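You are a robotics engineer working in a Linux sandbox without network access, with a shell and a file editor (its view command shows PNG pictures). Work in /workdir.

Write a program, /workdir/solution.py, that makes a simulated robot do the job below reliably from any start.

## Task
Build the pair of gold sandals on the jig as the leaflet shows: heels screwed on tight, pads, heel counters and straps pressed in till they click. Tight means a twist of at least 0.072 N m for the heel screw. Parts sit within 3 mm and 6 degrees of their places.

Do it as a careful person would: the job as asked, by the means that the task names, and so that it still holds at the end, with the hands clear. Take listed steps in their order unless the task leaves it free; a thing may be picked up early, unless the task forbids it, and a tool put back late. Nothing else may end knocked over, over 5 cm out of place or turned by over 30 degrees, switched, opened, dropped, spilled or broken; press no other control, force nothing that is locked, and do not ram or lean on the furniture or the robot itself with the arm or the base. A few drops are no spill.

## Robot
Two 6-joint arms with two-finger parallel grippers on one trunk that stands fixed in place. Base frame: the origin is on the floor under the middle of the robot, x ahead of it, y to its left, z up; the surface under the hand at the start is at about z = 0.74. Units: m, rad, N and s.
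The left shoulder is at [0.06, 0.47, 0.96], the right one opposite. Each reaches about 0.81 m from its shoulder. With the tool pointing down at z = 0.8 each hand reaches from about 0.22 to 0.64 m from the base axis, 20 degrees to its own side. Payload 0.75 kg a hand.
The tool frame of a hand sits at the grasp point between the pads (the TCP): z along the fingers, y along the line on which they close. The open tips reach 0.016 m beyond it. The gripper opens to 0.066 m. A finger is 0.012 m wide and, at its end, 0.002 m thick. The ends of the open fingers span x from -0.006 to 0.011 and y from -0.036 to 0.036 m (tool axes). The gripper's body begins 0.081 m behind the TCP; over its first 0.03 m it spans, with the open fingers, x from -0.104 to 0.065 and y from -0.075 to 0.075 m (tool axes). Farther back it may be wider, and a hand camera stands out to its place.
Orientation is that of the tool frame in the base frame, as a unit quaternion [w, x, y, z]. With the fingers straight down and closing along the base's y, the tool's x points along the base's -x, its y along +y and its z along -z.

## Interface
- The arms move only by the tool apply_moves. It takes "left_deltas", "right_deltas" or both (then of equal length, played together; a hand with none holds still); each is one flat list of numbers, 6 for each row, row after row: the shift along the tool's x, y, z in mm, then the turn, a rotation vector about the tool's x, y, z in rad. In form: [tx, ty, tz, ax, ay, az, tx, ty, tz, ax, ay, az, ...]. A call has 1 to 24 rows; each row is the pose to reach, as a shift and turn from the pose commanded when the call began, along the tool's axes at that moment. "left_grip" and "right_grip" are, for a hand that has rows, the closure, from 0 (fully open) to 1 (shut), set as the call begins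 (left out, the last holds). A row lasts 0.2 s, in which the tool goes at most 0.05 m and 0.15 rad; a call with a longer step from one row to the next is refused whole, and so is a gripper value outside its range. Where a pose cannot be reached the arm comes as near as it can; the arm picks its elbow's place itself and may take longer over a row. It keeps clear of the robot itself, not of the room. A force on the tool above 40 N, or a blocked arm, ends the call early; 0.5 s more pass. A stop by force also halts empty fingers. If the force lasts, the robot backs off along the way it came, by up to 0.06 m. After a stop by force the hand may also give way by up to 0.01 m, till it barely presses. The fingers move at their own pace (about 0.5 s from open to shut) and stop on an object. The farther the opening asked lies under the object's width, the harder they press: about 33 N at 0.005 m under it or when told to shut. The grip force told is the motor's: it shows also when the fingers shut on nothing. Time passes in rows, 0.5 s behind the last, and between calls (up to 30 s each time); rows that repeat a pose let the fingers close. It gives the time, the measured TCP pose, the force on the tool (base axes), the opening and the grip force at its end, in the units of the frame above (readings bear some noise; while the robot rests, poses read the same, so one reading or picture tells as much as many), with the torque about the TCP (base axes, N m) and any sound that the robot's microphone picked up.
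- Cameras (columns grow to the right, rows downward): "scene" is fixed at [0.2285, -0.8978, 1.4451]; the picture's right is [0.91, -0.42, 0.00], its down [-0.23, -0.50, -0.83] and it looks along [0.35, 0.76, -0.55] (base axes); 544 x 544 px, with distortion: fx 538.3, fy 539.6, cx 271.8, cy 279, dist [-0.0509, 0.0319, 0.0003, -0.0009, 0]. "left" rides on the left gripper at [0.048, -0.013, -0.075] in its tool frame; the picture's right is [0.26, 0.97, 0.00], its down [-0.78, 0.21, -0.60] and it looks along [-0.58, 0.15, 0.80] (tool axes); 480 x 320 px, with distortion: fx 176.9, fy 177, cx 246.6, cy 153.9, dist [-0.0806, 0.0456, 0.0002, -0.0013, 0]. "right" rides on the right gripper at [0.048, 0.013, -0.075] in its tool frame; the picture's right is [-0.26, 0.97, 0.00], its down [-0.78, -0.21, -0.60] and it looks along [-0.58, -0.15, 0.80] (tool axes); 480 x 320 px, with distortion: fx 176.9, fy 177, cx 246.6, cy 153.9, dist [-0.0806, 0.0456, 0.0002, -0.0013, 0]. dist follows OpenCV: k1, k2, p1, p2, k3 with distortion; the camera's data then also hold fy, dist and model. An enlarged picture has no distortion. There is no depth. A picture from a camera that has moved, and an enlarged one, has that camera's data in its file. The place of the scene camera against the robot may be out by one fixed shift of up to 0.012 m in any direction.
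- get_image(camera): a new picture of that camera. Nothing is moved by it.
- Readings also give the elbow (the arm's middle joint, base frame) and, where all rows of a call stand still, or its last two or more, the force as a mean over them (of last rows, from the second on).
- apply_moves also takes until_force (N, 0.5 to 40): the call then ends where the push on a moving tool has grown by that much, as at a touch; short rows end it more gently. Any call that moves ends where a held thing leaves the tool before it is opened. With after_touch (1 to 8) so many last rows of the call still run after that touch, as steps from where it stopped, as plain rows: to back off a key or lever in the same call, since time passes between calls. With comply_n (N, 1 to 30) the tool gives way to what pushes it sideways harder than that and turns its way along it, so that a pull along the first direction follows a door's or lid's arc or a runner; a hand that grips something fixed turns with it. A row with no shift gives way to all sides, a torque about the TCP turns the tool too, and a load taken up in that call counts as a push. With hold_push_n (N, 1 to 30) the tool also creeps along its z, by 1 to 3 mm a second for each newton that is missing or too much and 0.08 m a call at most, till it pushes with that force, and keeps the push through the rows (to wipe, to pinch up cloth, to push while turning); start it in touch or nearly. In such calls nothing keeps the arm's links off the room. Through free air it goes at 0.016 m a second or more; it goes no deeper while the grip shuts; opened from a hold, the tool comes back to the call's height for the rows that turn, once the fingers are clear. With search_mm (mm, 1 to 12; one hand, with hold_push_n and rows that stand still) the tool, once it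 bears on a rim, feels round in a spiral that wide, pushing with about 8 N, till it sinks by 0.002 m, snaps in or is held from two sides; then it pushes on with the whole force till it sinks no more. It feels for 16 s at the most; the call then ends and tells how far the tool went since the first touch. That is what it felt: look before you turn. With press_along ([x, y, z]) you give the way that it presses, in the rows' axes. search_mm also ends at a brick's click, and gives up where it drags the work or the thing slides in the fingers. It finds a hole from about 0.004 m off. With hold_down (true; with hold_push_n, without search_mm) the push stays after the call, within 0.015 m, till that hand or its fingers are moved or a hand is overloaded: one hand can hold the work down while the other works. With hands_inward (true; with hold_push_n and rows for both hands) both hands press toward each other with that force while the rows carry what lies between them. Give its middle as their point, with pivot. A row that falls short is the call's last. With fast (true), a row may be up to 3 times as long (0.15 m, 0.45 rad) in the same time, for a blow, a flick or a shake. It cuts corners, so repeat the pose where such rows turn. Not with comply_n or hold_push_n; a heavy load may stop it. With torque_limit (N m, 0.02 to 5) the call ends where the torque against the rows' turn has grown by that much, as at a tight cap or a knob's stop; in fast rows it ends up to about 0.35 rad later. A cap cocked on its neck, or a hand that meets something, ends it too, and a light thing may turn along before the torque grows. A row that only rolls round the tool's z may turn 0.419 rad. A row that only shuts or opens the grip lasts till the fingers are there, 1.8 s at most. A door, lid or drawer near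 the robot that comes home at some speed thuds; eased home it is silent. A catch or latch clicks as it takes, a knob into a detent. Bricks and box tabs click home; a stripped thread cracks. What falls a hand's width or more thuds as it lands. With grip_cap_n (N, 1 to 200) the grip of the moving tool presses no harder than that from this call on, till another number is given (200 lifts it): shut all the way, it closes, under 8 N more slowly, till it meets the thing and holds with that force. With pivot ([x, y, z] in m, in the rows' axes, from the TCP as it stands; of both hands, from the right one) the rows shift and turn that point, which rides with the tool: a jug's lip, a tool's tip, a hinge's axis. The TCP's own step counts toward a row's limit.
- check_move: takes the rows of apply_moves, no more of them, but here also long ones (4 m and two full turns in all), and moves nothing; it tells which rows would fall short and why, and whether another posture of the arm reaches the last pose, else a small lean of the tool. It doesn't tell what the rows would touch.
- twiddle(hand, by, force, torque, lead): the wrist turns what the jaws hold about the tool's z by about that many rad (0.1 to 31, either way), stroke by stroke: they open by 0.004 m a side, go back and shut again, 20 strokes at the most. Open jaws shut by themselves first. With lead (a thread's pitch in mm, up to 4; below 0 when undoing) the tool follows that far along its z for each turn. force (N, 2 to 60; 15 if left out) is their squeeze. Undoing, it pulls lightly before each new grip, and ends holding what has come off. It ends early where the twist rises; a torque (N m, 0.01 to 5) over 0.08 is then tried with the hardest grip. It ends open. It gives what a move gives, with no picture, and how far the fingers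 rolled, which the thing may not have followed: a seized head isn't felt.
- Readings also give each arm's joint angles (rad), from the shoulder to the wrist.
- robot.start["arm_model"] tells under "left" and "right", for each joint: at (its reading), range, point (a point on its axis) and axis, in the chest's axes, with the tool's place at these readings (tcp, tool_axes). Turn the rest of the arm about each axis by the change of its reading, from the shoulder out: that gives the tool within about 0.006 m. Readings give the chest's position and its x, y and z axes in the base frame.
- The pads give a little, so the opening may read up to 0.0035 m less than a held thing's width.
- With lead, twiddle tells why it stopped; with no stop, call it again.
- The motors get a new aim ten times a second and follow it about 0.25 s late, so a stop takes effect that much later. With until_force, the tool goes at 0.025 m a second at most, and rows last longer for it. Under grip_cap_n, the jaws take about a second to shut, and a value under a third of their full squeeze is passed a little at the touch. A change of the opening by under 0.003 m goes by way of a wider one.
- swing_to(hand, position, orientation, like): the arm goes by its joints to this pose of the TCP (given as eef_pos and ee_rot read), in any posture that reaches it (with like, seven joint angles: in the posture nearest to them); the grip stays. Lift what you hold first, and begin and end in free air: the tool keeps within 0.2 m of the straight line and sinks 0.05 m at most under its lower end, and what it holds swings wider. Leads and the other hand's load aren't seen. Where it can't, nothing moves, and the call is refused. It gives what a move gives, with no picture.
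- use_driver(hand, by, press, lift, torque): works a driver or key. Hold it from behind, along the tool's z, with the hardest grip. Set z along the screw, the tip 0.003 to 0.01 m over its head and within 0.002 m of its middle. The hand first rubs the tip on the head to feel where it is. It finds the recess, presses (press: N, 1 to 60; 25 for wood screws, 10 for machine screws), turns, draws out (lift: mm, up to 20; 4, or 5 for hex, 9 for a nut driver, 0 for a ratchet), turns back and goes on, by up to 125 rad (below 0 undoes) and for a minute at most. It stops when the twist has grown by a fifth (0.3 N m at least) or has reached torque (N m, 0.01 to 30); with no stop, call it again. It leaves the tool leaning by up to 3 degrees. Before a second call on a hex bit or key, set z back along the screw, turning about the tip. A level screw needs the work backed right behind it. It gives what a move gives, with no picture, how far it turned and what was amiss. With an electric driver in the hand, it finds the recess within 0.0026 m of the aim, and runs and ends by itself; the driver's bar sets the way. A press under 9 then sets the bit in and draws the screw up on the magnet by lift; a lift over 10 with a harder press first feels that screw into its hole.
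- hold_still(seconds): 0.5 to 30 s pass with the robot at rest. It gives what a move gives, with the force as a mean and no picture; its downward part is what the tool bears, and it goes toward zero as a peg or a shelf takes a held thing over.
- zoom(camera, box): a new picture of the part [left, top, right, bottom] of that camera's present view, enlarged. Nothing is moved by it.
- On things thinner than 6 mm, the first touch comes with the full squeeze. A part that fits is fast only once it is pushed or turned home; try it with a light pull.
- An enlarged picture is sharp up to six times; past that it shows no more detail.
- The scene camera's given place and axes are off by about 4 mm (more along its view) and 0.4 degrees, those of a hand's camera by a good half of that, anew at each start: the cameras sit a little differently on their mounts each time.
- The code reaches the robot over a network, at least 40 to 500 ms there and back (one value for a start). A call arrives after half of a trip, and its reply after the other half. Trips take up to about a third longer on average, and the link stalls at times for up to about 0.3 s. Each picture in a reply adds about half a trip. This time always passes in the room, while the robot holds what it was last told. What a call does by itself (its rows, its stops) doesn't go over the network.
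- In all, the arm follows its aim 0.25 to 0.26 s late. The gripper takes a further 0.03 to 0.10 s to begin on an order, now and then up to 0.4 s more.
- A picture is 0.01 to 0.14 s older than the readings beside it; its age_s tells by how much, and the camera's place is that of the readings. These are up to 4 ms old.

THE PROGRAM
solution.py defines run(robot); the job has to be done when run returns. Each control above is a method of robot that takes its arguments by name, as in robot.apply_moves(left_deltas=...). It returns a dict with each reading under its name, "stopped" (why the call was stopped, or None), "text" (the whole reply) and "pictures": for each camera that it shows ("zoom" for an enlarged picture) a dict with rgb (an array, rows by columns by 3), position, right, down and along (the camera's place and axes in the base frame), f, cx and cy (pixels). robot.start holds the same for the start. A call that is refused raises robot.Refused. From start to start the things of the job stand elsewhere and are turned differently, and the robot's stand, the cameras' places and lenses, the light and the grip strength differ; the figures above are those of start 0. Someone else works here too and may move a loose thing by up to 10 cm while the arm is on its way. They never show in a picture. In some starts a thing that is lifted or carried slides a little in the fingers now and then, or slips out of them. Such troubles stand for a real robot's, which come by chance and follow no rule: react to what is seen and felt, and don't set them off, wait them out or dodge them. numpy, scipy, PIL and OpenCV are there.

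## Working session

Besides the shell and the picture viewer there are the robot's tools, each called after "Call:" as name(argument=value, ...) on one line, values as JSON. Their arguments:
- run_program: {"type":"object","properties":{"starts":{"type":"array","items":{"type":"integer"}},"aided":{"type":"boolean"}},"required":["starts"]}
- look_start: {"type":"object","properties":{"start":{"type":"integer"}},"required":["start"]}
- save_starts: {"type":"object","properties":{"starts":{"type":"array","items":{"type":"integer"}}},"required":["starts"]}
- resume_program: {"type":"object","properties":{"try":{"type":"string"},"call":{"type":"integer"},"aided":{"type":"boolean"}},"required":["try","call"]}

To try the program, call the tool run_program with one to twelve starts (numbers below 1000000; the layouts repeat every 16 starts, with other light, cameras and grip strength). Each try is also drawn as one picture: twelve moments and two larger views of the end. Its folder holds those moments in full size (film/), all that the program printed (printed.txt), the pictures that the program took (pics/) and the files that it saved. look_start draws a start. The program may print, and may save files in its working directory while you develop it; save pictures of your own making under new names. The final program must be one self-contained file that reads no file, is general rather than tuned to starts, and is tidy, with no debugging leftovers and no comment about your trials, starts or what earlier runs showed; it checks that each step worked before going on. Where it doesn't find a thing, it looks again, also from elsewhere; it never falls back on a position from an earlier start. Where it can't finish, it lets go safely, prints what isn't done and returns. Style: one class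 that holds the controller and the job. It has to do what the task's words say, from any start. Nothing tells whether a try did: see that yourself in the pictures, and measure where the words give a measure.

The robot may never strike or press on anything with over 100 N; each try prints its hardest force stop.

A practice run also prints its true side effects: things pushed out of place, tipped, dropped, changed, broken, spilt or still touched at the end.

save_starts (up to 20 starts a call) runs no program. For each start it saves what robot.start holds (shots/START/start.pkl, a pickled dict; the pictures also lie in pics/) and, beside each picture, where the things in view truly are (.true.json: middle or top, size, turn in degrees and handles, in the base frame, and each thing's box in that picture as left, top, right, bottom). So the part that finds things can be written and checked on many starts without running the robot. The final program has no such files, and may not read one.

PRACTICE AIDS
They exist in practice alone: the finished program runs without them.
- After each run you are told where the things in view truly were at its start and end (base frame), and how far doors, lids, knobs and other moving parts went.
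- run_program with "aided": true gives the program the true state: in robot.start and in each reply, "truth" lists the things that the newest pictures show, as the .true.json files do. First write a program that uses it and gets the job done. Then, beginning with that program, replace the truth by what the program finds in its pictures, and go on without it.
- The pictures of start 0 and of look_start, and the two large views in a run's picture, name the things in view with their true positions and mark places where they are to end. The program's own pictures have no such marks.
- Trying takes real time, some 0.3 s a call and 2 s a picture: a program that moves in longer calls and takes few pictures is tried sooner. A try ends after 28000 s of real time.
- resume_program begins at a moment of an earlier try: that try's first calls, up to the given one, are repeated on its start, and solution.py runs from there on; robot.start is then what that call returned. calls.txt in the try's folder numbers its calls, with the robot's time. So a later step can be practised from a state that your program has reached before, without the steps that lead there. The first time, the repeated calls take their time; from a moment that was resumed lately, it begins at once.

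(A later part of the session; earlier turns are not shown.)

```bash
cd /workdir; cat src/d_vision.py src/e_arm.py
```

```text
from b_mesh import *  # DEV


# ---------------------------------------------------------------- pictures

# For each paint: mean and spread of log brightness, warmth and redness, against the table top.
COLOURS = np.array([
    [0.00, 0.00, 0.00, 0.22, 0.07, 0.04],
    [-0.55, -0.36, -0.22, 0.25, 0.10, 0.06],
    [-0.58, -0.14, 0.06, 0.25, 0.07, 0.04],
    [0.25, -0.04, 0.02, 0.30, 0.07, 0.05],
    [-0.25, 0.64, -0.06, 0.35, 0.16, 0.06],
    [0.25, 0.24, 0.01, 0.20, 0.10, 0.05],
    [-0.30, 0.50, -0.12, 0.40, 0.18, 0.08],
    [-0.15, 0.45, -0.02, 0.40, 0.14, 0.06],
    [-0.40, 0.90, -0.22, 0.50, 0.35, 0.12],
    [-0.25, 0.35, 0.55, 0.40, 0.16, 0.20],
    [-0.40, -0.08, 0.00, 0.60, 0.14, 0.09],
    [-1.20, 0.30, -0.03, 0.50, 0.35, 0.12],
    [-0.90, 0.55, -0.10, 0.40, 0.25, 0.10],
    [-0.55, 0.90, 0.50, 0.40, 0.25, 0.18],
    [-1.70, -0.05, 0.02, 0.45, 0.14, 0.08],
    [-0.60, 0.00, 0.00, 1.50, 0.90, 0.60]])


def tones(rgb):
    """Log brightness, warmth (red over blue) and redness (magenta over green)."""
    r, g, b = np.moveaxis(np.log(np.asarray(rgb, np.float32) + 6), -1, 0)
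    return np.stack([(r + g + b) / 3, r - b, (r + b) / 2 - g], -1)


def misfit(tone, paint):
    """The squared distance of tones from what a paint should look like."""
    return np.sum(((tone - COLOURS[paint, :3]) / COLOURS[paint, 3:]) ** 2, -1)


def likeness(tone, paint):
    return (1 + misfit(tone, paint) / 5) ** -4 / np.prod(COLOURS[paint, 3:])


def make_view(picture, camera, blinds=()):
    """An undistorted picture, with the frame of its camera and the robot's parts as they stood."""
    rgb = picture["rgb"]
    tone = tones(rgb[::4, ::4]).reshape(-1, 3)
    grey = tone[(np.abs(tone[:, 1] - 0.05) < 0.22) & (np.abs(tone[:, 2]) < 0.1) & (tone[:, 0] > 4.7)]
    white = np.median(grey, 0) if len(grey) > 100 else np.array([5.15, 0.06, -0.02])
    return Record(rgb=rgb, camera=camera, blinds=list(blinds), f=float(picture["f"]), white=white,
                  centre=np.array([picture["cx"], picture["cy"]], float) - PIXEL_MIDDLE,
                  size=np.array(rgb.shape[1::-1]),
                  smooth=cv2.GaussianBlur(rgb.astype(np.float32), (0, 0), 0.7))


PIXEL_MIDDLE = 0.5


def project(view, points):
    """Pixels and depths of world points."""
    seen = apply(inv(world(view.camera)), points)
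    return view.centre + view.f * seen[..., :2] / np.maximum(seen[..., 2:], 1e-4), seen[..., 2]


def sight(view, pixels):
    """The eye and the unit rays through pixels."""
    frame = world(view.camera)
    rays = np.c_[(np.reshape(pixels, (-1, 2)) - view.centre) / view.f]
    return frame[:3, 3], unit(level(rays, 1.0) @ frame[:3, :3].T)


def framed(view, pixels, margin=0):
    return np.all((pixels >= margin) & (pixels <= view.size - 1 - margin), -1)


def lookup(image, pixels):
    flat = np.reshape(pixels, (-1, 2)).astype(np.float32)
    rows = np.zeros((len(flat) // 1024 + 1, 1024, 2), np.float32)
    rows.reshape(-1, 2)[:len(flat)] = flat
    values = cv2.remap(image, rows, None, cv2.INTER_LINEAR, borderMode=cv2.BORDER_REPLICATE)
    values = values.reshape((-1,) + image.shape[2:])[:len(flat)]
    return values.reshape(np.shape(pixels)[:-1] + image.shape[2:])


def pixel_grid(view, step):
    return np.stack(np.meshgrid(*(np.arange(step / 2, n, step) for n in view.size)), -1)


def balance(view, bodies):
    """Work out the picture's exposure and colour cast from the surfaces it should show."""
    pixels = pixel_grid(view, 16).reshape(-1, 2)
    paint = cast(*sight(view, pixels), bodies + view.blinds)[1]
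    rgb = lookup(view.smooth, pixels)
    tone = tones(rgb) - COLOURS[paint, :3]
    fair = np.all(np.abs(tone - view.white) < (1.0, 0.22, 0.12), 1) & (rgb.max(1) < 250)
    plain = fair & np.isin(paint, (TABLE, MAT, JIG, WHITE, CREAM))
    if plain.sum() > 12:
        view.white = np.median(tone[plain], 0)


def outline(view, body, bodies, spacing):
    """Points along the edges of a body that should show, with the paint on either side."""
    shape, frame = body.shape, world(body)
    eye = world(view.camera)[:3, 3]
    facing = (shape.normals @ apply(inv(frame), eye) > shape.planes)[shape.pair]
    rim = facing[:, 0] != facing[:, 1]
    edges = np.flatnonzero(rim | (shape.sharp & facing[:, 0]))
    a, b = apply(frame, shape.points)[shape.ends[edges].T]
    cuts = np.ceil(np.linalg.norm(b - a, axis=1) / 0.01 + 1e-9).astype(int)
    edge = np.repeat(np.arange(len(edges)), cuts)
    share = 1 / cuts[edge]
    begin = (np.arange(len(edge)) - (np.cumsum(cuts) - cuts)[edge]) * share
    (p, q), depth = project(view, a[edge] + (b - a)[edge] * np.array([begin, begin + share])[..., None])
    shown = (depth.min(0) > 0.02) & (framed(view, p) | framed(view, q))
    length = np.linalg.norm(q - p, axis=1) * shown
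    marks = np.arange(spacing / 2, length.sum(), max(spacing, length.sum() / 500))
    k = np.searchsorted(np.cumsum(length), marks)
    along = begin[k] + share[k] * (1 - (np.cumsum(length)[k] - marks) / length[k])
    points = a[edge[k]] + (b - a)[edge[k]] * along[:, None]
    pixels, depth = project(view, points)
    normals = unit(q - p)[k] @ [[0, 1], [-1, 0]]
    probes = pixels + np.array([0, -2.2, 2.2])[:, None, None] * normals
    reach, paint, _ = (v.reshape(3, -1) for v in cast(*sight(view, probes), bodies + view.blinds))
    distance = np.linalg.norm(points - eye, axis=1)
    keep = (framed(view, pixels, 4) & (reach[0] > distance - 0.6 * MM)
            & (reach[1:].min(0) > distance - 0.012 - 12 * depth / view.f))
    return Record(view=view, body=body, points=apply(inv(frame), points[keep]), pixels=pixels[keep],
                  normals=normals[keep], paint=paint[1:, keep], scale=view.f / depth[keep],
                  edge=edges[edge[k]][keep], along=along[keep])


def find_edges(trace, reach, choices=4):
    """Search across each outline point for steps in colour that could be that edge."""
    view = trace.view
    steps = np.arange(-reach - 3, reach + 4)
    line = trace.pixels[:, None] + steps[:, None] * trace.normals[:, None]
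    tangent = (trace.normals @ [[0, 1], [-1, 0]])[:, None]
    rgb = sum(lookup(view.smooth, line + k * tangent) for k in (-1.2, 0, 1.2)) / 3
    change = rgb[:, 2:] - rgb[:, :-2]
    grey = change.mean(2, keepdims=True)
    slope = np.sqrt(grey[..., 0] ** 2 + 1.5 * np.sum((change - grey) ** 2, 2))
    before, here, after = slope[:, 1:-3], slope[:, 2:-2], slope[:, 3:-1]
    tone = tones(rgb) - view.white
    burnt = rgb.max(2) > 248
    fits = []
    for part, paint in zip((slice(0, -6), slice(6, None)), trace.paint):
        wrong = misfit(tone[:, part], paint[:, None])
        bright = (COLOURS[paint, 0] > -0.45)[:, None]
        fits.append(np.where(burnt[:, part] & bright, np.minimum(wrong, 8), wrong))
    plausible = 1 / (1 + (fits[0] / 14) ** 2) / (1 + (fits[1] / 14) ** 2)
    weight = here ** 2 / (here ** 2 + 12 ** 2) * plausible
    weight *= (here >= before) & (here > after) & (here > 3.5) & framed(view, line[:, 3:-3], 2)
    place = steps[3:-3] + 0.5 * (after - before) / np.maximum(2 * here - before - after, 1e-3)
    best = np.argsort(-weight, 1)[:, :choices]
    trace.weight = np.take_along_axis(weight, best, 1)
    trace.found = np.where(trace.weight > 0, np.take_along_axis(place, best, 1), 0)
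    trace.trust = np.where(trace.paint[0] == trace.paint[1], 0.4, 1.0)
    return trace


def edge_errors(trace, blur):
    """How far each outline point is from its likely edge (pixels), how sure that is, and the
    change of that distance with the point's place."""
    view = trace.view
    points = apply(world(trace.body), trace.points)
    pixels, depth = project(view, points)
    gaps = trace.found - np.sum((pixels - trace.pixels) * trace.normals, 1)[:, None]
    spread = np.hypot(blur, 0.2 * MM * trace.scale)
    votes = trace.weight * np.exp(-0.5 * (gaps / spread[:, None]) ** 2)
    total = votes.sum(1)
    error = np.sum(votes * gaps, 1) / (total + 1e-12)
    slant = np.sum((pixels - view.centre) * trace.normals, 1) / view.f
    pull = np.c_[trace.normals, -slant] * (view.f / depth)[:, None] @ world(view.camera)[:3, :3].T
    return Record(points=points, error=error, sure=total / (total + 0.15), spread=spread, pull=pull)


def spread(position, angle):
    """The information of a pose known to so many mm and degrees (one value, or one an axis)."""
    sigma = np.r_[np.broadcast_to(position, 3) * MM, np.broadcast_to(angle, 3) * DEG]
    return np.diag(sigma ** -2.0)


def loose(frame, information, about=None):
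    """A frame that a fit may move, with what is known of it beforehand (in its parent's axes)."""
    return Record(frame=frame, information=information,
                  about=(frame.local if about is None else about).copy())


def levers(frame, points, pull):
    """How distances along pull change when a frame is nudged in its parent's axes."""
    axes = np.eye(3) if frame.parent is None else world(frame.parent)[:3, :3]
    return np.c_[pull @ axes, np.cross(points - world(frame)[:3, 3], pull) @ axes]


def fit(views, targets, bodies, free, reaches=(10, 4)):
    """Move the free frames till the targets' edges lie on the edges in the pictures.

    Gives, for each target, the share of its outline that was found and how many points showed,
    and for each free frame the covariance that is left.
    """
    size = 6 * len(free)
    for reach in reaches:
        traces = [outline(view, body, bodies, 4 if reach < 8 else 6)
                  for view in views for body in targets]
        traces = [find_edges(trace, reach) for trace in traces if len(trace.points)]
        for blur in np.geomspace(reach / 2, max(reach / 7, 0.6), 5):
            normal, right = np.zeros((size, size)), np.zeros(size)
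            for k, item in enumerate(free):
                block = slice(6 * k, 6 * k + 6)
                normal[block, block] = item.information
                right[block] = item.information @ offset(item.about, item.frame.local)
            for trace in traces:
                seen = edge_errors(trace, blur)
                rows = np.zeros((len(seen.error), size))
                for k, item in enumerate(free):
                    sign = (among(item.frame, lineage(trace.body))
                            - among(item.frame, lineage(trace.view.camera)))
                    if sign:
                        rows[:, 6 * k:6 * k + 6] = sign * levers(item.frame, seen.points, seen.pull)
                weight = 0.5 * seen.sure * trace.trust / seen.spread ** 2
                normal += rows.T @ (rows * weight[:, None])
                right += rows.T @ (weight * seen.error)
            for item, step in zip(free, np.linalg.solve(normal, right).reshape(-1, 6)):
                item.frame.local = nudged(item.frame.local, step)
    found, shown = np.zeros((2, len(targets)))
    for trace in traces:
        k = next(k for k, body in enumerate(targets) if body is trace.body)
        found[k] += np.sum(np.minimum(edge_errors(trace, 0.8).sure / 0.7, 1) * trace.trust)
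        shown[k] += trace.trust.sum()
    covariance = np.linalg.inv(normal)
    return Record(share=found / np.maximum(shown, 1), shown=shown, found=found, traces=traces,
                  covariance=[covariance[k:k + 6, k:k + 6] for k in range(0, size, 6)])


def paint_maps(view, paints, blur):
    """For each paint, how likely each pixel shows it."""
    tone = tones(view.smooth) - view.white
    tone[view.smooth.min(2) > 235] = 0
    odds = {p: likeness(tone, p) for p in (TABLE, MAT, JIG, WHITE, WOOD, CREAM, GOLD, BLACK, ANY)}
    total = sum(odds.values())
    return [cv2.GaussianBlur((odds[p] / total).astype(np.float32), (0, 0), blur) for p in paints]


def search_pose(view, points, paints, pivot, sigma, rounds=12, crowd=500):
    """The step about a pivot that lays painted world points on like colours in the picture."""
    kinds, kind = np.unique(paints, return_inverse=True)
    weight = 1 / np.sqrt(np.bincount(kind))[kind]
    camera = inv(world(view.camera))
    random = np.random.default_rng(0)
    sigma = np.asarray(sigma, float)
    mean, covariance = np.zeros(6), np.eye(6)
    for turn in range(rounds):
        if turn % 4 == 0:
            maps = np.array(paint_maps(view, list(kinds) + [BLACK], 6 / (1 + turn / 2)))
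            maps = np.pad(maps[:-1] - 0.35 * (1 - maps[-1]), ((0, 0), (1, 1), (1, 1)))
        draws = random.multivariate_normal(mean, covariance, crowd * (4 if turn == 0 else 1))
        steps = draws * sigma
        axes = (camera[:3, :3] @ Rotation.from_rotvec(steps[:, 3:]).as_matrix()).astype(np.float32)
        seen = axes @ (points - pivot).T.astype(np.float32)
        seen += apply(camera, pivot + steps[:, :3])[:, :, None]
        scale = view.f / np.maximum(seen[:, 2], 1e-3)
        u, v = (np.clip(seen[:, k] * scale + view.centre[k] + 1.5, 0, view.size[k] + 1).astype(int)
                for k in (0, 1))
        score = maps[kind, v, u] @ weight / weight.sum() - 0.0005 * np.sum(draws ** 2, 1)
        best = draws[np.argsort(-score)[:crowd // 12]]
        mean, covariance = best.mean(0), 1.2 * np.cov(best.T) + 1e-6 * np.eye(6)
    return mean * sigma, score.max()
from a_geom import *  # DEV


# ---------------------------------------------------------------- arms

UPPER_ARM = np.array([0.05955, 0.0, 0.3])
FOREARM, WRIST = 0.3, 0.1997
TOOL_AXES = np.array([[0.0, 0, 1], [0, 1, 0], [-1, 0, 0]])
DOWN = np.diag([-1.0, 1, -1])
JOINT_LOW = np.array([-1.4, -0.9, 0.42, -2.0, 0.22, -2.9])
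JOINT_HIGH = np.array([1.5, 1.17, 2.75, 2.0, 2.05, 2.9])
STIFFNESS = np.array([43.0, 63, 210, 10.4, 37, 10.4])


def chain(hand, joints):
    """The tool's pose from the shoulder, with each joint's axis and a point on it."""
    sign = -SIDE[hand]
    steps = ((EZ * sign, 0, np.zeros(3)), (EY, 0, UPPER_ARM), (EY, -math.pi / 2, EX * FOREARM),
             (EX * sign, 0, np.zeros(3)), (EY, 0, np.zeros(3)), (EX * sign, 0, EX * WRIST))
    turn, point, axes, points = np.eye(3), np.zeros(3), [], []
    for angle, (axis, zero, link) in zip(joints, steps):
        axes.append(turn @ axis)
        points.append(point)
        turn = turn @ rot(axis * (angle + zero))
        point = point + turn @ link
    return pose(point, turn @ TOOL_AXES), np.array(axes), np.array(points)


def forward(hand, joints):
    return chain(hand, joints)[0]


def jacobian(hand, joints):
    tool, axes, points = chain(hand, joints)
    return np.vstack([np.cross(axes, tool[:3, 3] - points).T, axes.T])


def inverse(hand, tools):
    """Joint angles (elbow up, wrist bent down) for tool poses given from the shoulder."""
    sign, upper = -SIDE[hand], np.linalg.norm(UPPER_ARM)
    x, y, z = np.moveaxis(tools[..., :3, 3] - tools[..., :3, 2] * WRIST, -1, 0)
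    swing, reach = np.arctan2(y, x), np.sqrt(x * x + y * y + z * z)
    rise = np.arcsin(z / reach)
    shoulder = np.arccos(np.clip((upper ** 2 + reach ** 2 - FOREARM ** 2) / (2 * upper * reach), -1, 1))
    pitch = np.arcsin(np.clip(upper * np.sin(shoulder) / FOREARM, -1, 1)) - rise
    lift = math.atan2(UPPER_ARM[2], UPPER_ARM[0]) - rise - shoulder
    ahead = np.stack([np.cos(swing) * np.cos(pitch), np.sin(swing) * np.cos(pitch), -np.sin(pitch)], -1)
    aside = np.stack([-np.sin(swing), np.cos(swing), 0 * swing], -1)
    rest = np.stack([ahead, aside, np.cross(ahead, aside)], -2) @ tools[..., :3, :3] @ TOOL_AXES.T
    return np.stack([sign * swing, lift, pitch - lift + math.pi / 2,
                     sign * np.arctan2(rest[..., 1, 0], -rest[..., 2, 0]),
                     np.arccos(np.clip(rest[..., 0, 0], -1, 1)),
                     sign * np.arctan2(rest[..., 0, 1], rest[..., 0, 2])], -1)


def leeway(joints):
    """How far the joints are from the nearest end of their useful range (rad)."""
    return np.minimum(joints - JOINT_LOW, JOINT_HIGH - joints).min(-1)


def lag(hand, joints):
    """How far a command must lie from the joints: the sag, and the friction either way."""
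    tool, axes, points = chain(hand, joints)
    masses = ((0.8, 0.3 * points[1] + 0.7 * points[2], 2), (0.75, 0.35 * points[2] + 0.65 * points[3], 3),
              (0.75, apply(tool, (-0.02, 0, -0.11)), 6))
    load = np.zeros(6)
    for mass, centre, count in masses:
        load[:count] += np.sum(axes * np.cross(centre - points, -9.81 * mass * EZ), 1)[:count]
    sag = -load * (0, 3.75, 1.6, 0, 6.0, 0)
    friction = np.array([2.2, 2.5, 5.3, 2.3, 2.8, 2.5]) + np.abs(load) * (0, 2.55, 0, 0, 0, 0)
    return sag * 1e-3, friction * 1e-3


MOUNTS = {"left": pose((0.048, -0.013, -0.075), (-0.5443, -0.4189, 1.2644)),
          "right": pose((0.048, 0.013, -0.075), (-0.4485, -0.5834, 1.759))}
# What the readings may be out by: six joint zeros, the camera on its mount, the shoulder's place.
BIAS_SPREAD = np.r_[0.03, 0.01, 0.01, 0.06, 0.06, 0.06, [0.002] * 3, [0.004] * 3, [0.015] * 3]
WIDEST = 0.066


def read_joints(hand, reply):
    """Joint angles from a reply, sharpened with its finer reading of the tool's pose."""
    w, x, y, z = reply[hand + "_ee_rot"]
    tool = pose(reply[hand + "_eef_pos"] - shoulder_of(hand), Rotation.from_quat([x, y, z, w]).as_matrix())
    joints = np.delete(reply[hand + "_joint angles"], 2)
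    weight = np.array([8.0, 8, 8, 1, 1, 1])
    rows = jacobian(hand, joints) * weight[:, None]
    wrong = offset(tool, forward(hand, joints)) * weight
    return joints + np.linalg.solve(rows.T @ rows + np.eye(6), rows.T @ wrong)


def shoulder_of(hand):
    return np.array([0.06, 0.47 * SIDE[hand], 0.96])


def tool_at(arm, joints):
    """Where the tool truly is, in the world, at these readings."""
    return shifted(arm.base, arm.bias[12:]) @ forward(arm.hand, joints + arm.bias[:6])


def joints_for(arm, tools):
    """The readings at which the tool truly has these world poses."""
    return inverse(arm.hand, inv(shifted(arm.base, arm.bias[12:])) @ tools) - arm.bias[:6]


def mount_of(arm):
    return nudged(MOUNTS[arm.hand], arm.bias[6:12])


def calibrate(arm):
    """Fit the arm's biases to all the camera poses that pictures have given so far."""
    for _ in range(6 if len(arm.sightings) < 10 else 2):
        normal, right = np.diag(BIAS_SPREAD ** -2), -arm.bias / BIAS_SPREAD ** 2
        base = shifted(arm.base, arm.bias[12:])
        for joints, seen, information in arm.sightings:
            tool, axes, points = chain(arm.hand, joints + arm.bias[:6])
            tool, axes = base @ tool, axes @ base[:3, :3].T
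            camera = tool @ mount_of(arm)
            rows = np.zeros((6, 15))
            rows[:3, :6], rows[3:, :6] = np.cross(axes, camera[:3, 3] - apply(base, points)).T, axes.T
            rows[:3, 6:9] = rows[3:, 9:12] = tool[:3, :3]
            rows[:3, 12:] = np.eye(3)
            wrong = offset(seen, camera)
            pull = rows.T @ information / math.sqrt(1 + wrong @ information @ wrong / 12)
            normal, right = normal + pull @ rows, right + pull @ wrong
        arm.bias = arm.bias + np.linalg.solve(normal, right)
```

```bash
cd /workdir; cat src/f_plan.py src/j_core.py src/k_see.py src/l_job.py
```

```text
from c_models import *  # DEV
from e_arm import *  # DEV


# ---------------------------------------------------------------- room to move

TIP = np.array([3.0, 0, 16.2]) * MM


def finger_balls():
    balls, z = [], 15.0
    while z > -75:
        x0, x1, inner, outer = (np.interp(-z, -FINGER[:, 0], column) for column in FINGER.T[1:])
        radius = (outer - inner) / 2
        across = np.linspace(x0 + 0.8 * radius, x1 - 0.8 * radius, round((x1 - x0) / radius / 1.5))
        balls += [(x, inner + radius, z, radius) for x in across]
        z -= 1.3 * radius
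    return np.array(balls) * MM


FINGER_BALLS = finger_balls()
PALM_BALLS = MM * np.array([(0, y, -106, 27) for y in (-50, -17, 17, 50)]
                           + [(-45, 0, -106, 27), (-80, 0, -106, 28), (54, 13, -87, 20), (54, -13, -87, 20),
                              (0, 0, -140, 42), (0, 0, -175, 42), (0, 0, -205, 45)])


def hand_balls(gap):
    """Balls (x, y, z, radius) that fill the gripper at this opening, in tool axes."""
    finger = FINGER_BALLS + (0, gap / 2, 0, 0)
    return np.vstack([finger, finger * (1, -1, 1, 1), PALM_BALLS])


def carried(frames, balls):
    """Balls moved into one frame or into each of many."""
    centres = balls[..., :3] @ np.swapaxes(frames[..., :3, :3], -1, -2) + frames[..., None, :3, 3]
    return np.concatenate([centres, np.broadcast_to(balls[..., 3:], centres.shape[:-1] + (1,))], -1)


def arm_balls(arm, joints):
    """Balls that fill the arm, its gripper and what that holds."""
    tool, _, points = chain(arm.hand, joints + arm.bias[:6])
    balls = hand_balls(arm.gap)
    if arm.held is not None:
        balls = np.vstack([balls, carried(arm.held.local, arm.held.shape.balls)])
    links = np.vstack([np.linspace(points[0], points[2], 5), np.linspace(points[2], points[3], 8)])
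    return carried(shifted(arm.base, arm.bias[12:]), np.vstack([carried(tool, balls), level(links, 0.045)]))


def skinned(shape):
    """The shape with points on its skin, so that distances to it are exact."""
    shape.tree = cKDTree(scatter(shape, int(shape.area.sum() / MM ** 2))[0])
    shape.boxes = np.array([(shape.points.min(0), shape.points.max(0))])
    shape.balls = level(scatter(shape, int(shape.area.sum() / (9 * MM) ** 2) + 10)[0], 2 * MM)
    return shape


def room(balls, bodies, enough):
    """The least distance from each set of balls to the bodies, up to what is enough."""
    flat = balls.reshape(-1, 4)
    least = np.full(len(flat), enough)
    for body in bodies if len(flat) else ():
        centres, boxes = apply(inv(world(body)), flat[:, :3]).T, body.shape.boxes[..., None]
        whole = np.maximum(boxes[:, 0].min(0) - centres, centres - boxes[:, 1].max(0))
        near = np.flatnonzero(whole.max(0) - flat[:, 3] < least)
        centres = centres[:, near]
        if body.shape.tree is not None:
            distance = body.shape.tree.query(centres.T, eps=0.03)[0]
        else:
            beyond = np.maximum(boxes[:, 0] - centres, centres - boxes[:, 1])
            distance = (np.linalg.norm(np.maximum(beyond, 0), axis=1) + np.minimum(beyond.max(1), 0)).min(0)
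        least[near] = np.minimum(least[near], distance - flat[near, 3])
    return least.reshape(balls.shape[:-1]).min(-1)


def between(balls, others):
    """The least distance from each set of balls to some other balls."""
    others = others[others[:, 3] > 4 * MM]
    square = (np.sum(balls[..., :3] ** 2, -1)[..., None] + np.sum(others[:, :3] ** 2, 1)
              - 2 * balls[..., :3] @ others[:, :3].T)
    return (np.sqrt(np.abs(square)) - others[:, 3] - balls[..., 3:]).min((-1, -2))


# ---------------------------------------------------------------- ways to hold the parts

def around(count):
    return np.arange(count) * 2 * math.pi / count


def heading(angle):
    return np.array([math.cos(angle), math.sin(angle), 0])


def facing(z, y):
    """Axes with the given z, and y as near to the given one as can be."""
    x = unit(np.cross(y, z))
    return np.stack([x, np.cross(z, x), np.broadcast_to(z, x.shape)], -1)


def pinches(kind, side=1):
    """Where a part can be pinched: middle, closing line, width, opening, reach past it (mm), cost."""
    if kind == "heel":
        return [((0, 0, 39), heading(a * DEG), 47, 66, 6, abs(a - 90) / 200) for a in range(45, 136, 15)]
    if kind == "sole":
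        edges, under = sole_profile()
        return [((x, side * edges(x).mean(), under(x) + 4), heading(90 * DEG + side * turn),
                 np.ptp(edges(x)), 66, 8, cost) for x, turn, cost in ((67, 0.03, 0), (25, 0, 1.5))]
    if kind == "screw":
        return [((0, 0, 2), heading(a), 9, 22, 3, 0) for a in around(24)[:12]]
    if kind == "pad":
        return [((0, 0, 3.2), heading(a), 29, 42, 2, 0) for a in around(24)[:12]]
    if kind == "counter":
        found = [((-1, 0, 16), EY, 53.6, 66, 5, 0)]
        for along in (-0.7, -0.5, -0.25, 0, 0.25, 0.5, 0.7):
            up = 1 - 8 / counter_wall(along, 1.0)[2]
            point = counter_wall(along, up)
            normal = unit(np.cross(counter_wall(along + 0.01, up) - point,
                                   counter_wall(along, up + 0.01) - point))
            found.append((point - 1.7 * normal, normal, 3.6, 15, 4, 0.7))
        return found
    along = np.array([-0.8, -0.65, -0.5, -0.25, 0, 0.25, 0.5, 0.65, 0.8] if kind == "wide" else [-0.72, 0.72])
    found = [((0, 0, 8), EY, 56.4, 66, 4, 0)] if kind == "bow" else []
    for point, normal, half in zip(*arch(kind, along)):
        found.append((point - 1.7 * normal, normal, 3.6, 15, 4, 0.5))
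        found.append((point - 1.6 * normal, EX, 2 * half, 2 * half + 14, 4, abs(point[1]) / 50))
    return found


def grasps_for(shape, spots):
    """All tool poses on a part that its own shape leaves room for."""
    rows = []
    for middle, line, width, opening, past, cost in spots:
        first = unit(np.cross(line, EZ) if abs(line[2]) < 0.9 else np.cross(line, EY))
        for angle, sign in itertools.product(around(32), (1, -1)):
            axes = facing(rot(line * angle) @ first, sign * line)
            rows.append((pose(np.array(middle) * MM - axes @ (TIP - EZ * past * MM), axes),
                         width * MM, opening * MM, cost))
    tools, widths, openings, costs = map(np.array, zip(*rows))
    part = [node(np.eye(4), shape=shape)]
    shut, parted = (np.array([hand_balls(gap) for gap in gaps]) for gaps in (widths + 2 * MM, openings))
    good = room(carried(tools, shut), part, MM) > 0.2 * MM
    for back in (0, 0.01, 0.02, 0.035):
        good[good] = room(carried(tools[good] @ pose(-back * EZ), parted[good]), part, 2 * MM) > 1.5 * MM
    return Record(tools=tools[good], widths=widths[good], openings=openings[good], costs=costs[good],
                  balls=carried(tools[good], parted[good]))


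def strain(arm, tools):
    """A cost for holding the tool at these poses; infinite where the arm can't."""
    spare = leeway(joints_for(arm, tools))
    lean = np.arccos(np.clip(-tools[..., 2, 2], -1, 1))
    return np.where(spare > 0, 0.8 * lean ** 2 + 12 * np.maximum(0.3 - spare, 0) ** 2, np.inf)


def crowding(clear):
    """A cost for having so little room round the gripper."""
    return np.where(clear > 0.4 * MM, 1.5 * np.maximum(1 - clear / (6 * MM), 0) ** 2, np.inf)


# ---------------------------------------------------------------- the controller and the job

PARKED = np.array([-0.3, -0.3, 1.6, 0, 1.75, 0])


def make_arm(hand):
    return Record(hand=hand, base=pose(shoulder_of(hand)), bias=np.zeros(15), sightings=[],
                  joints=None, aim=None, gap=WIDEST, held=None, slack=np.zeros((2, 6)))


def make_kinds():
    """For each kind of part: its shape, its grasps and the turns that leave it looking the same."""
    kinds = {}
    for name, shape, fold in (("heel", heel_shape(), 1), ("left sole", sole_shape(1), 1),
                              ("right sole", sole_shape(-1), 1), ("screw", screw_shape(), 24),
                              ("pad", pad_shape(), 24), ("counter", counter_shape(), 1),
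                              ("wide", strap_shape("wide"), 2), ("bow", strap_shape("bow"), 2)):
        spots = pinches(name.split()[-1], SIDE.get(name.split()[0]))
        kinds[name] = Record(name=name, shape=skinned(shape), grasps=grasps_for(shape, spots),
                             turns=np.array([pose(turn=EZ * angle) for angle in around(fold)]))
    return kinds


class Cobbler:
    """Builds the pair of sandals."""

    def __init__(self, robot):
        self.robot = robot
        self.arms = {hand: make_arm(hand) for hand in HANDS}
        self.kinds = make_kinds()
        self.table = node(np.eye(4), shape=table_shape())
        self.board = node(np.eye(4), shape=board_shape())
        self.jig = node(np.eye(4), shape=jig_shape())
        self.fixed = [self.table, self.board, self.jig,
                      node(pose((0, -0.378, 0.024)), shape=driver_shape()),
                      node(pose((0.2, 0, 0), EY * 35 * DEG), shape=leaflet_shape())]
        self.limbs = Record(fingers=[finger_shape(side) for side in (1, -1)], palm=palm_shape(),
                            lens=lens_shape(), link=link_shape())
        self.parts = []
        self.clicks = 0
        self.note(robot.start)
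        for arm in self.arms.values():
            arm.aim = arm.joints + lag(arm.hand, arm.joints)[0]

    def add_part(self, name, frame):
        kind = self.kinds[name]
        self.parts.append(node(frame, shape=kind.shape, kind=kind, fitted=False))
        return self.parts[-1]

    def bodies(self, *but):
        return [body for body in self.fixed + self.parts if not among(body, but)]

    def other(self, arm):
        return self.arms[OTHER[arm.hand]]

    # ------------------------------------------------------------ moving

    def note(self, reply):
        """Take in the readings of a reply."""
        for arm in self.arms.values():
            arm.joints, arm.gap = read_joints(arm.hand, reply), reply[arm.hand + "_finger_gap"]
            if arm.held is not None:
                arm.held.parent.local = tool_at(arm, arm.joints)
        self.clicks += "click" in reply["text"]
        return reply

    def send(self, arm, aims, gap=None, **options):
        """Command a run of joint angles, one for each row."""
        poses = [forward(arm.hand, arm.aim)]
        for before, aim in zip([arm.aim] + list(aims), aims):
            shift, turn = apart(forward(arm.hand, aim), poses[-1])
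            cuts = int(max(shift / 0.047, turn / 0.142)) + 1
            poses += [forward(arm.hand, joints) for joints in np.linspace(before, aim, cuts + 1)[1:]]
        if gap is not None:
            options[arm.hand + "_grip"] = float(np.clip(1 - gap / WIDEST, 0, 1))
        for first in range(0, len(poses) - 1, 24):
            rows = inv(poses[first]) @ poses[first + 1:first + 25]
            options[arm.hand + "_deltas"] = [float(v) for row in rows for v in (*row[:3, 3] / MM, *rotvec(row))]
            reply = self.note(self.robot.apply_moves(**options))
            if reply["stopped"]:
                arm.aim = arm.joints
                return reply
        arm.aim = aims[-1]
        return reply

    def swing(self, arm, joints):
        """Go by the joints through free air. This also makes the commanded pose known again."""
        aim = joints + lag(arm.hand, joints)[0]
        tool = shifted(forward(arm.hand, aim), shoulder_of(arm.hand))
        x, y, z, w = Rotation.from_matrix(tool[:3, :3]).as_quat().tolist()
        self.note(self.robot.swing_to(hand=arm.hand, position=tool[:3, 3].tolist(),
                                      orientation=[w, x, y, z], like=np.insert(aim, 2, 0).tolist()))
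        arm.aim = aim

    def follow(self, arm, path, pace, gap=None):
        """Take the joints along a path, leading each by its sag and friction; pace is m a row."""
        path = np.vstack([arm.joints, path])
        tools = [forward(arm.hand, joints) for joints in path]
        strides = np.array([apart(a, b) for a, b in zip(tools, tools[1:])]) / (pace, min(8 * pace, 0.125))
        gone = np.r_[0, np.cumsum(strides.max(1) + 1e-9)]
        speeds = np.r_[0.5, np.ones(int(gone[-1])), 0.5, 0.25] if gone[-1] > 1 else np.ones(1)
        marks = np.r_[0, np.cumsum(speeds)] * gone[-1] / speeds.sum()
        rows = np.array([np.interp(marks, gone, column) for column in path.T]).T
        aims, way = [], np.zeros(6)
        for before, joints in zip(rows, rows[1:]):
            way = np.clip(way + (joints - before) / 0.0006, -1, 1)
            sag, friction = lag(arm.hand, joints)
            middle = joints + sag + arm.slack.mean(0)
            aims.append(middle + way * (friction + (arm.slack[1] - arm.slack[0]) / 2))
        reply = self.send(arm, aims + [aims[-1], middle], gap)
        short = path[-1] - arm.joints
        if np.abs(short).max() < 0.015:
            for k, sign in enumerate((-1, 1)):
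                arm.slack[k] = np.clip(arm.slack[k] + 0.5 * short * (way == sign), -0.012, 0.012)
        return reply

    def line(self, arm, start, goal):
        """Joints along the straight line between two tool poses."""
        step = offset(goal, start)
        count = int(np.linalg.norm(step * (1, 1, 1, 0.2, 0.2, 0.2)) / 0.008) + 2
        return joints_for(arm, np.array([nudged(start, step * k) for k in np.linspace(0, 1, count)]))

    def glide(self, arm, goal, pace=0.01, gap=None):
        return self.follow(arm, self.line(arm, tool_at(arm, arm.joints), goal)[1:], pace, gap)

    def settle(self, arm, goal, within, points=(TIP,), tries=6):
        """Correct the tool till these points of it are within so many mm (level, height) of their goal."""
        for _ in range(tries):
            wrong = (apply(tool_at(arm, arm.joints), points) - apply(goal, points)) / MM
            if np.hypot(*wrong.T[:2]).max() < within[0] and np.abs(wrong[:, 2]).max() < within[1]:
                return True
            self.glide(arm, goal, 0.004)
        return False

    def grip(self, arm, gap, **options):
        return self.send(arm, [arm.aim] * 2, gap, **options)

    def clearance(self, arm, path, enough):
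        """The least room that the arm has, along a path of joints, from things and from the other arm."""
        balls = np.array([arm_balls(arm, joints) for joints in path])
        other = self.other(arm)
        return (room(balls, self.bodies(arm.held), enough).min(),
                between(balls, arm_balls(other, other.joints)).min())

    def raised(self, arm, joints, height):
        """The joints with the tool lifted to a height, and drawn in where the arm is stretched."""
        tool = tool_at(arm, joints)
        rise = max(height - tool[2, 3], 0)
        inward = unit((arm.base[:3, 3] - tool[:3, 3]) * (1, 1, 0))
        options = joints_for(arm, np.array([shifted(tool, rise * (EZ + k * inward)) for k in (0, 0.3, 0.7)]))
        return np.clip(options[np.argmax(np.minimum(leeway(options), 0.05))], JOINT_LOW - 0.1, JOINT_HIGH + 0.1)

    def route(self, arm, goal):
        """The lowest clear path of joints to the goal, or None."""
        ends = np.array(self.clearance(arm, [arm.joints, goal], 0.025))
        wanted = np.minimum(np.maximum(ends - 3 * MM, (-np.inf, 0.015)), (0.02, 0.035))
        for detour, height in itertools.product((0, 0.35, 0.7, 1), (0, 0.11, 0.15, 0.2, 0.28)):
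            corners = [arm.joints, self.raised(arm, arm.joints, height), self.raised(arm, goal, height), goal]
            if detour:
                corners[2:2] = [c + detour * (PARKED - c) * (1, 1, 1, 1, 1, 0) for c in corners[1:3]]
            path = np.vstack([np.linspace(a, b, 2 + int(np.abs((b - a) * (5, 5, 4, 2, 2, 1)).max() / 0.15))[1:]
                              for a, b in zip(corners, corners[1:])])
            if np.all(self.clearance(arm, path, 0.025) > wanted):
                return path
        return None

    def travel(self, arm, goal, gap=None):
        """Go through free air to a tool pose; an idle other arm makes way if it has to."""
        path = self.route(arm, joints_for(arm, goal))
        if path is None and self.other(arm).held is None:
            self.park(self.other(arm))
            path = self.route(arm, joints_for(arm, goal))
        if path is None:
            raise RuntimeError("no clear way for the %s arm" % arm.hand)
        return self.follow(arm, path, 0.04 if arm.held is None else 0.025, gap)

    def park(self, arm):
        path = self.route(arm, PARKED)
        if path is not None:
            self.follow(arm, path, 0.04)

    # ------------------------------------------------------------ looking

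    def blinds(self, arm, joints):
        """The arm's parts, as things that block a view."""
        tool = tool_at(arm, joints)
        shoulder, _, elbow, wrist = apply(shifted(arm.base, arm.bias[12:]),
                                          chain(arm.hand, joints + arm.bias[:6])[2][:4])
        return ([node(tool @ pose(EY * side * arm.gap / 2), shape=shape)
                 for side, shape in zip((1, -1), self.limbs.fingers)]
                + [node(tool, shape=self.limbs.palm), node(tool @ mount_of(arm), shape=self.limbs.lens)]
                + [node(pose(a, facing(unit(b - a), EY + 0.1 * EX)), shape=self.limbs.link)
                   for a, b in ((shoulder, elbow), (elbow, wrist))])

    def snap(self, arm, point=None, radius=0.0):
        """A picture from a hand's camera: all of it, or enlarged round a point."""
        camera = tool_at(arm, arm.joints) @ mount_of(arm)
        lens = self.robot.start["pictures"][arm.hand]
        size = np.array(lens["rgb"].shape[1::-1])
        middle = half = size / 2
        if point is not None:
            seen = apply(inv(camera), point)
            scale = lens["f"] / max(seen[2], 0.02)
            half = half * np.clip(radius * scale / half[1], 1 / 6, 1)
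            middle = np.clip(seen[:2] * scale * 0.985 + (lens["cx"], lens["cy"]), half, size - half)
        box = [int(v) for v in np.round(np.r_[middle - half, middle + half])]
        picture = self.robot.zoom(camera=arm.hand, box=box)["pictures"]["zoom"]
        view = make_view(picture, node(camera), [b for a in self.arms.values() for b in self.blinds(a, a.joints)])
        balance(view, self.bodies())
        return view

    def survey(self, arm):
        """A whole picture, from which the arm also learns how far out its readings are."""
        view = self.snap(arm)
        known = len(arm.sightings)
        if known < 2:
            grid = np.stack(np.meshgrid(np.arange(-0.195, 0.2, 0.012), np.arange(-0.47, 0.47, 0.012)), -1)
            rays = unit(level(grid.reshape(-1, 2), 0) - 5 * EZ)
            depth, paint, _ = cast(5 * EZ, rays, self.bodies())
            plain = np.isin(paint, (TABLE, MAT, JIG, WHITE, WOOD, CREAM))
            pivot = tool_at(arm, arm.joints)[:3, 3]
            step = search_pose(view, 5 * EZ + rays[plain] * depth[plain, None], paint[plain], pivot,
                               [0.01] * 3 + [0.05] * 3, crowd=300)[0]
            view.camera.local = inv(nudged(pose(pivot), step) @ pose(-pivot)) @ view.camera.local
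            balance(view, self.bodies())
        marks = [self.board, self.jig] + [p for p in self.parts if p.kind.name.endswith("sole") and not p.parent]
        result = fit([view], marks, self.bodies(), [loose(view.camera, spread(10, 3) if known < 4 else spread(2, 0.6))],
                     (10, 5, 4) if known < 4 else (5, 4))
        if result.found.sum() > 200:
            doubt = 4 * result.covariance[0] + np.linalg.inv(spread(0.3, 0.08))
            arm.sightings.append((arm.joints, view.camera.local, np.linalg.inv(doubt)))
            calibrate(arm)
        return view

    def viewpoint(self, arm, points, liking, subject=None):
        """The best tool pose from which the camera sees these points, or None.

        liking(towards, distance) is the cost of looking from each direction and distance.
        """
        points = np.reshape(points, (-1, 3))
        azimuth, height, distance, roll = (v.ravel() for v in np.meshgrid(
            around(24), np.arange(15, 90, 14) * DEG, (0.16, 0.2, 0.25, 0.31, 0.38, 0.46), around(16)))
        towards = np.c_[np.cos(azimuth) * np.cos(height), np.sin(azimuth) * np.cos(height), np.sin(height)]
        cameras = np.tile(np.eye(4), (len(roll), 1, 1))
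        cameras[:, :3, 3] = points.mean(0) + towards * distance[:, None]
        cameras[:, :3, :3] = (facing(-towards, -EZ) @ Rotation.from_rotvec(np.outer(roll, EZ)).as_matrix()
                              @ rot(-0.35 * EX))
        tools = cameras @ inv(mount_of(arm))
        joints = joints_for(arm, tools)
        cost = liking(towards, distance) + 0.25 * np.abs(joints - arm.joints).max(1)
        good = np.flatnonzero((leeway(joints) > 0.08) & (tools[:, 2, 3] > 0.06) & (cost < np.inf))
        other, best = self.other(arm), (np.inf, None)
        around_it = self.bodies(subject) + self.blinds(other, other.joints)
        for k in good[np.argsort(cost[good])][:400]:
            if cost[k] > best[0]:
                break
            things, arms = self.clearance(arm, [joints[k]], 0.03)
            if things > 0.025 and arms > 0.045:
                eye = cameras[k, :3, 3]
                depth = cast(eye, unit(points - eye), around_it + self.blinds(arm, joints[k])[:2])[0]
                hidden = np.mean(depth < np.linalg.norm(points - eye, axis=1) - 3 * MM)
                if cost[k] + 4 * hidden < best[0] and self.route(arm, joints[k]) is not None:
                    best = (cost[k] + 4 * hidden, tools[k])
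        return best[1]

    # ------------------------------------------------------------ handling

    def effort(self, arm, part, frames, exact=False):
        """For each pose of a part and each grasp, the cost of having the hand on it there."""
        grasps = part.kind.grasps
        tools = frames[:, None] @ grasps.tools
        cost = np.maximum(strain(arm, tools), strain(arm, tools @ pose(-0.04 * EZ)))
        for row, frame, these in zip(cost, frames, tools):
            some = np.flatnonzero(row < np.inf)
            if exact:
                balls = carried(frame, grasps.balls[some])
                back = level(these[some, :3, 2], 0)[:, None]
                clear = np.min([room(balls - k * back, self.bodies(part), 6 * MM) for k in (0, 0.015, 0.04)], 0)
            else:
                lowest = (grasps.balls[some, :, :3] @ frame[2, :3] - grasps.balls[some, :, 3]).min(1)
                clear = lowest - (part.shape.points @ frame[2, :3]).min()
            row[some] += crowding(clear)
        return cost
```

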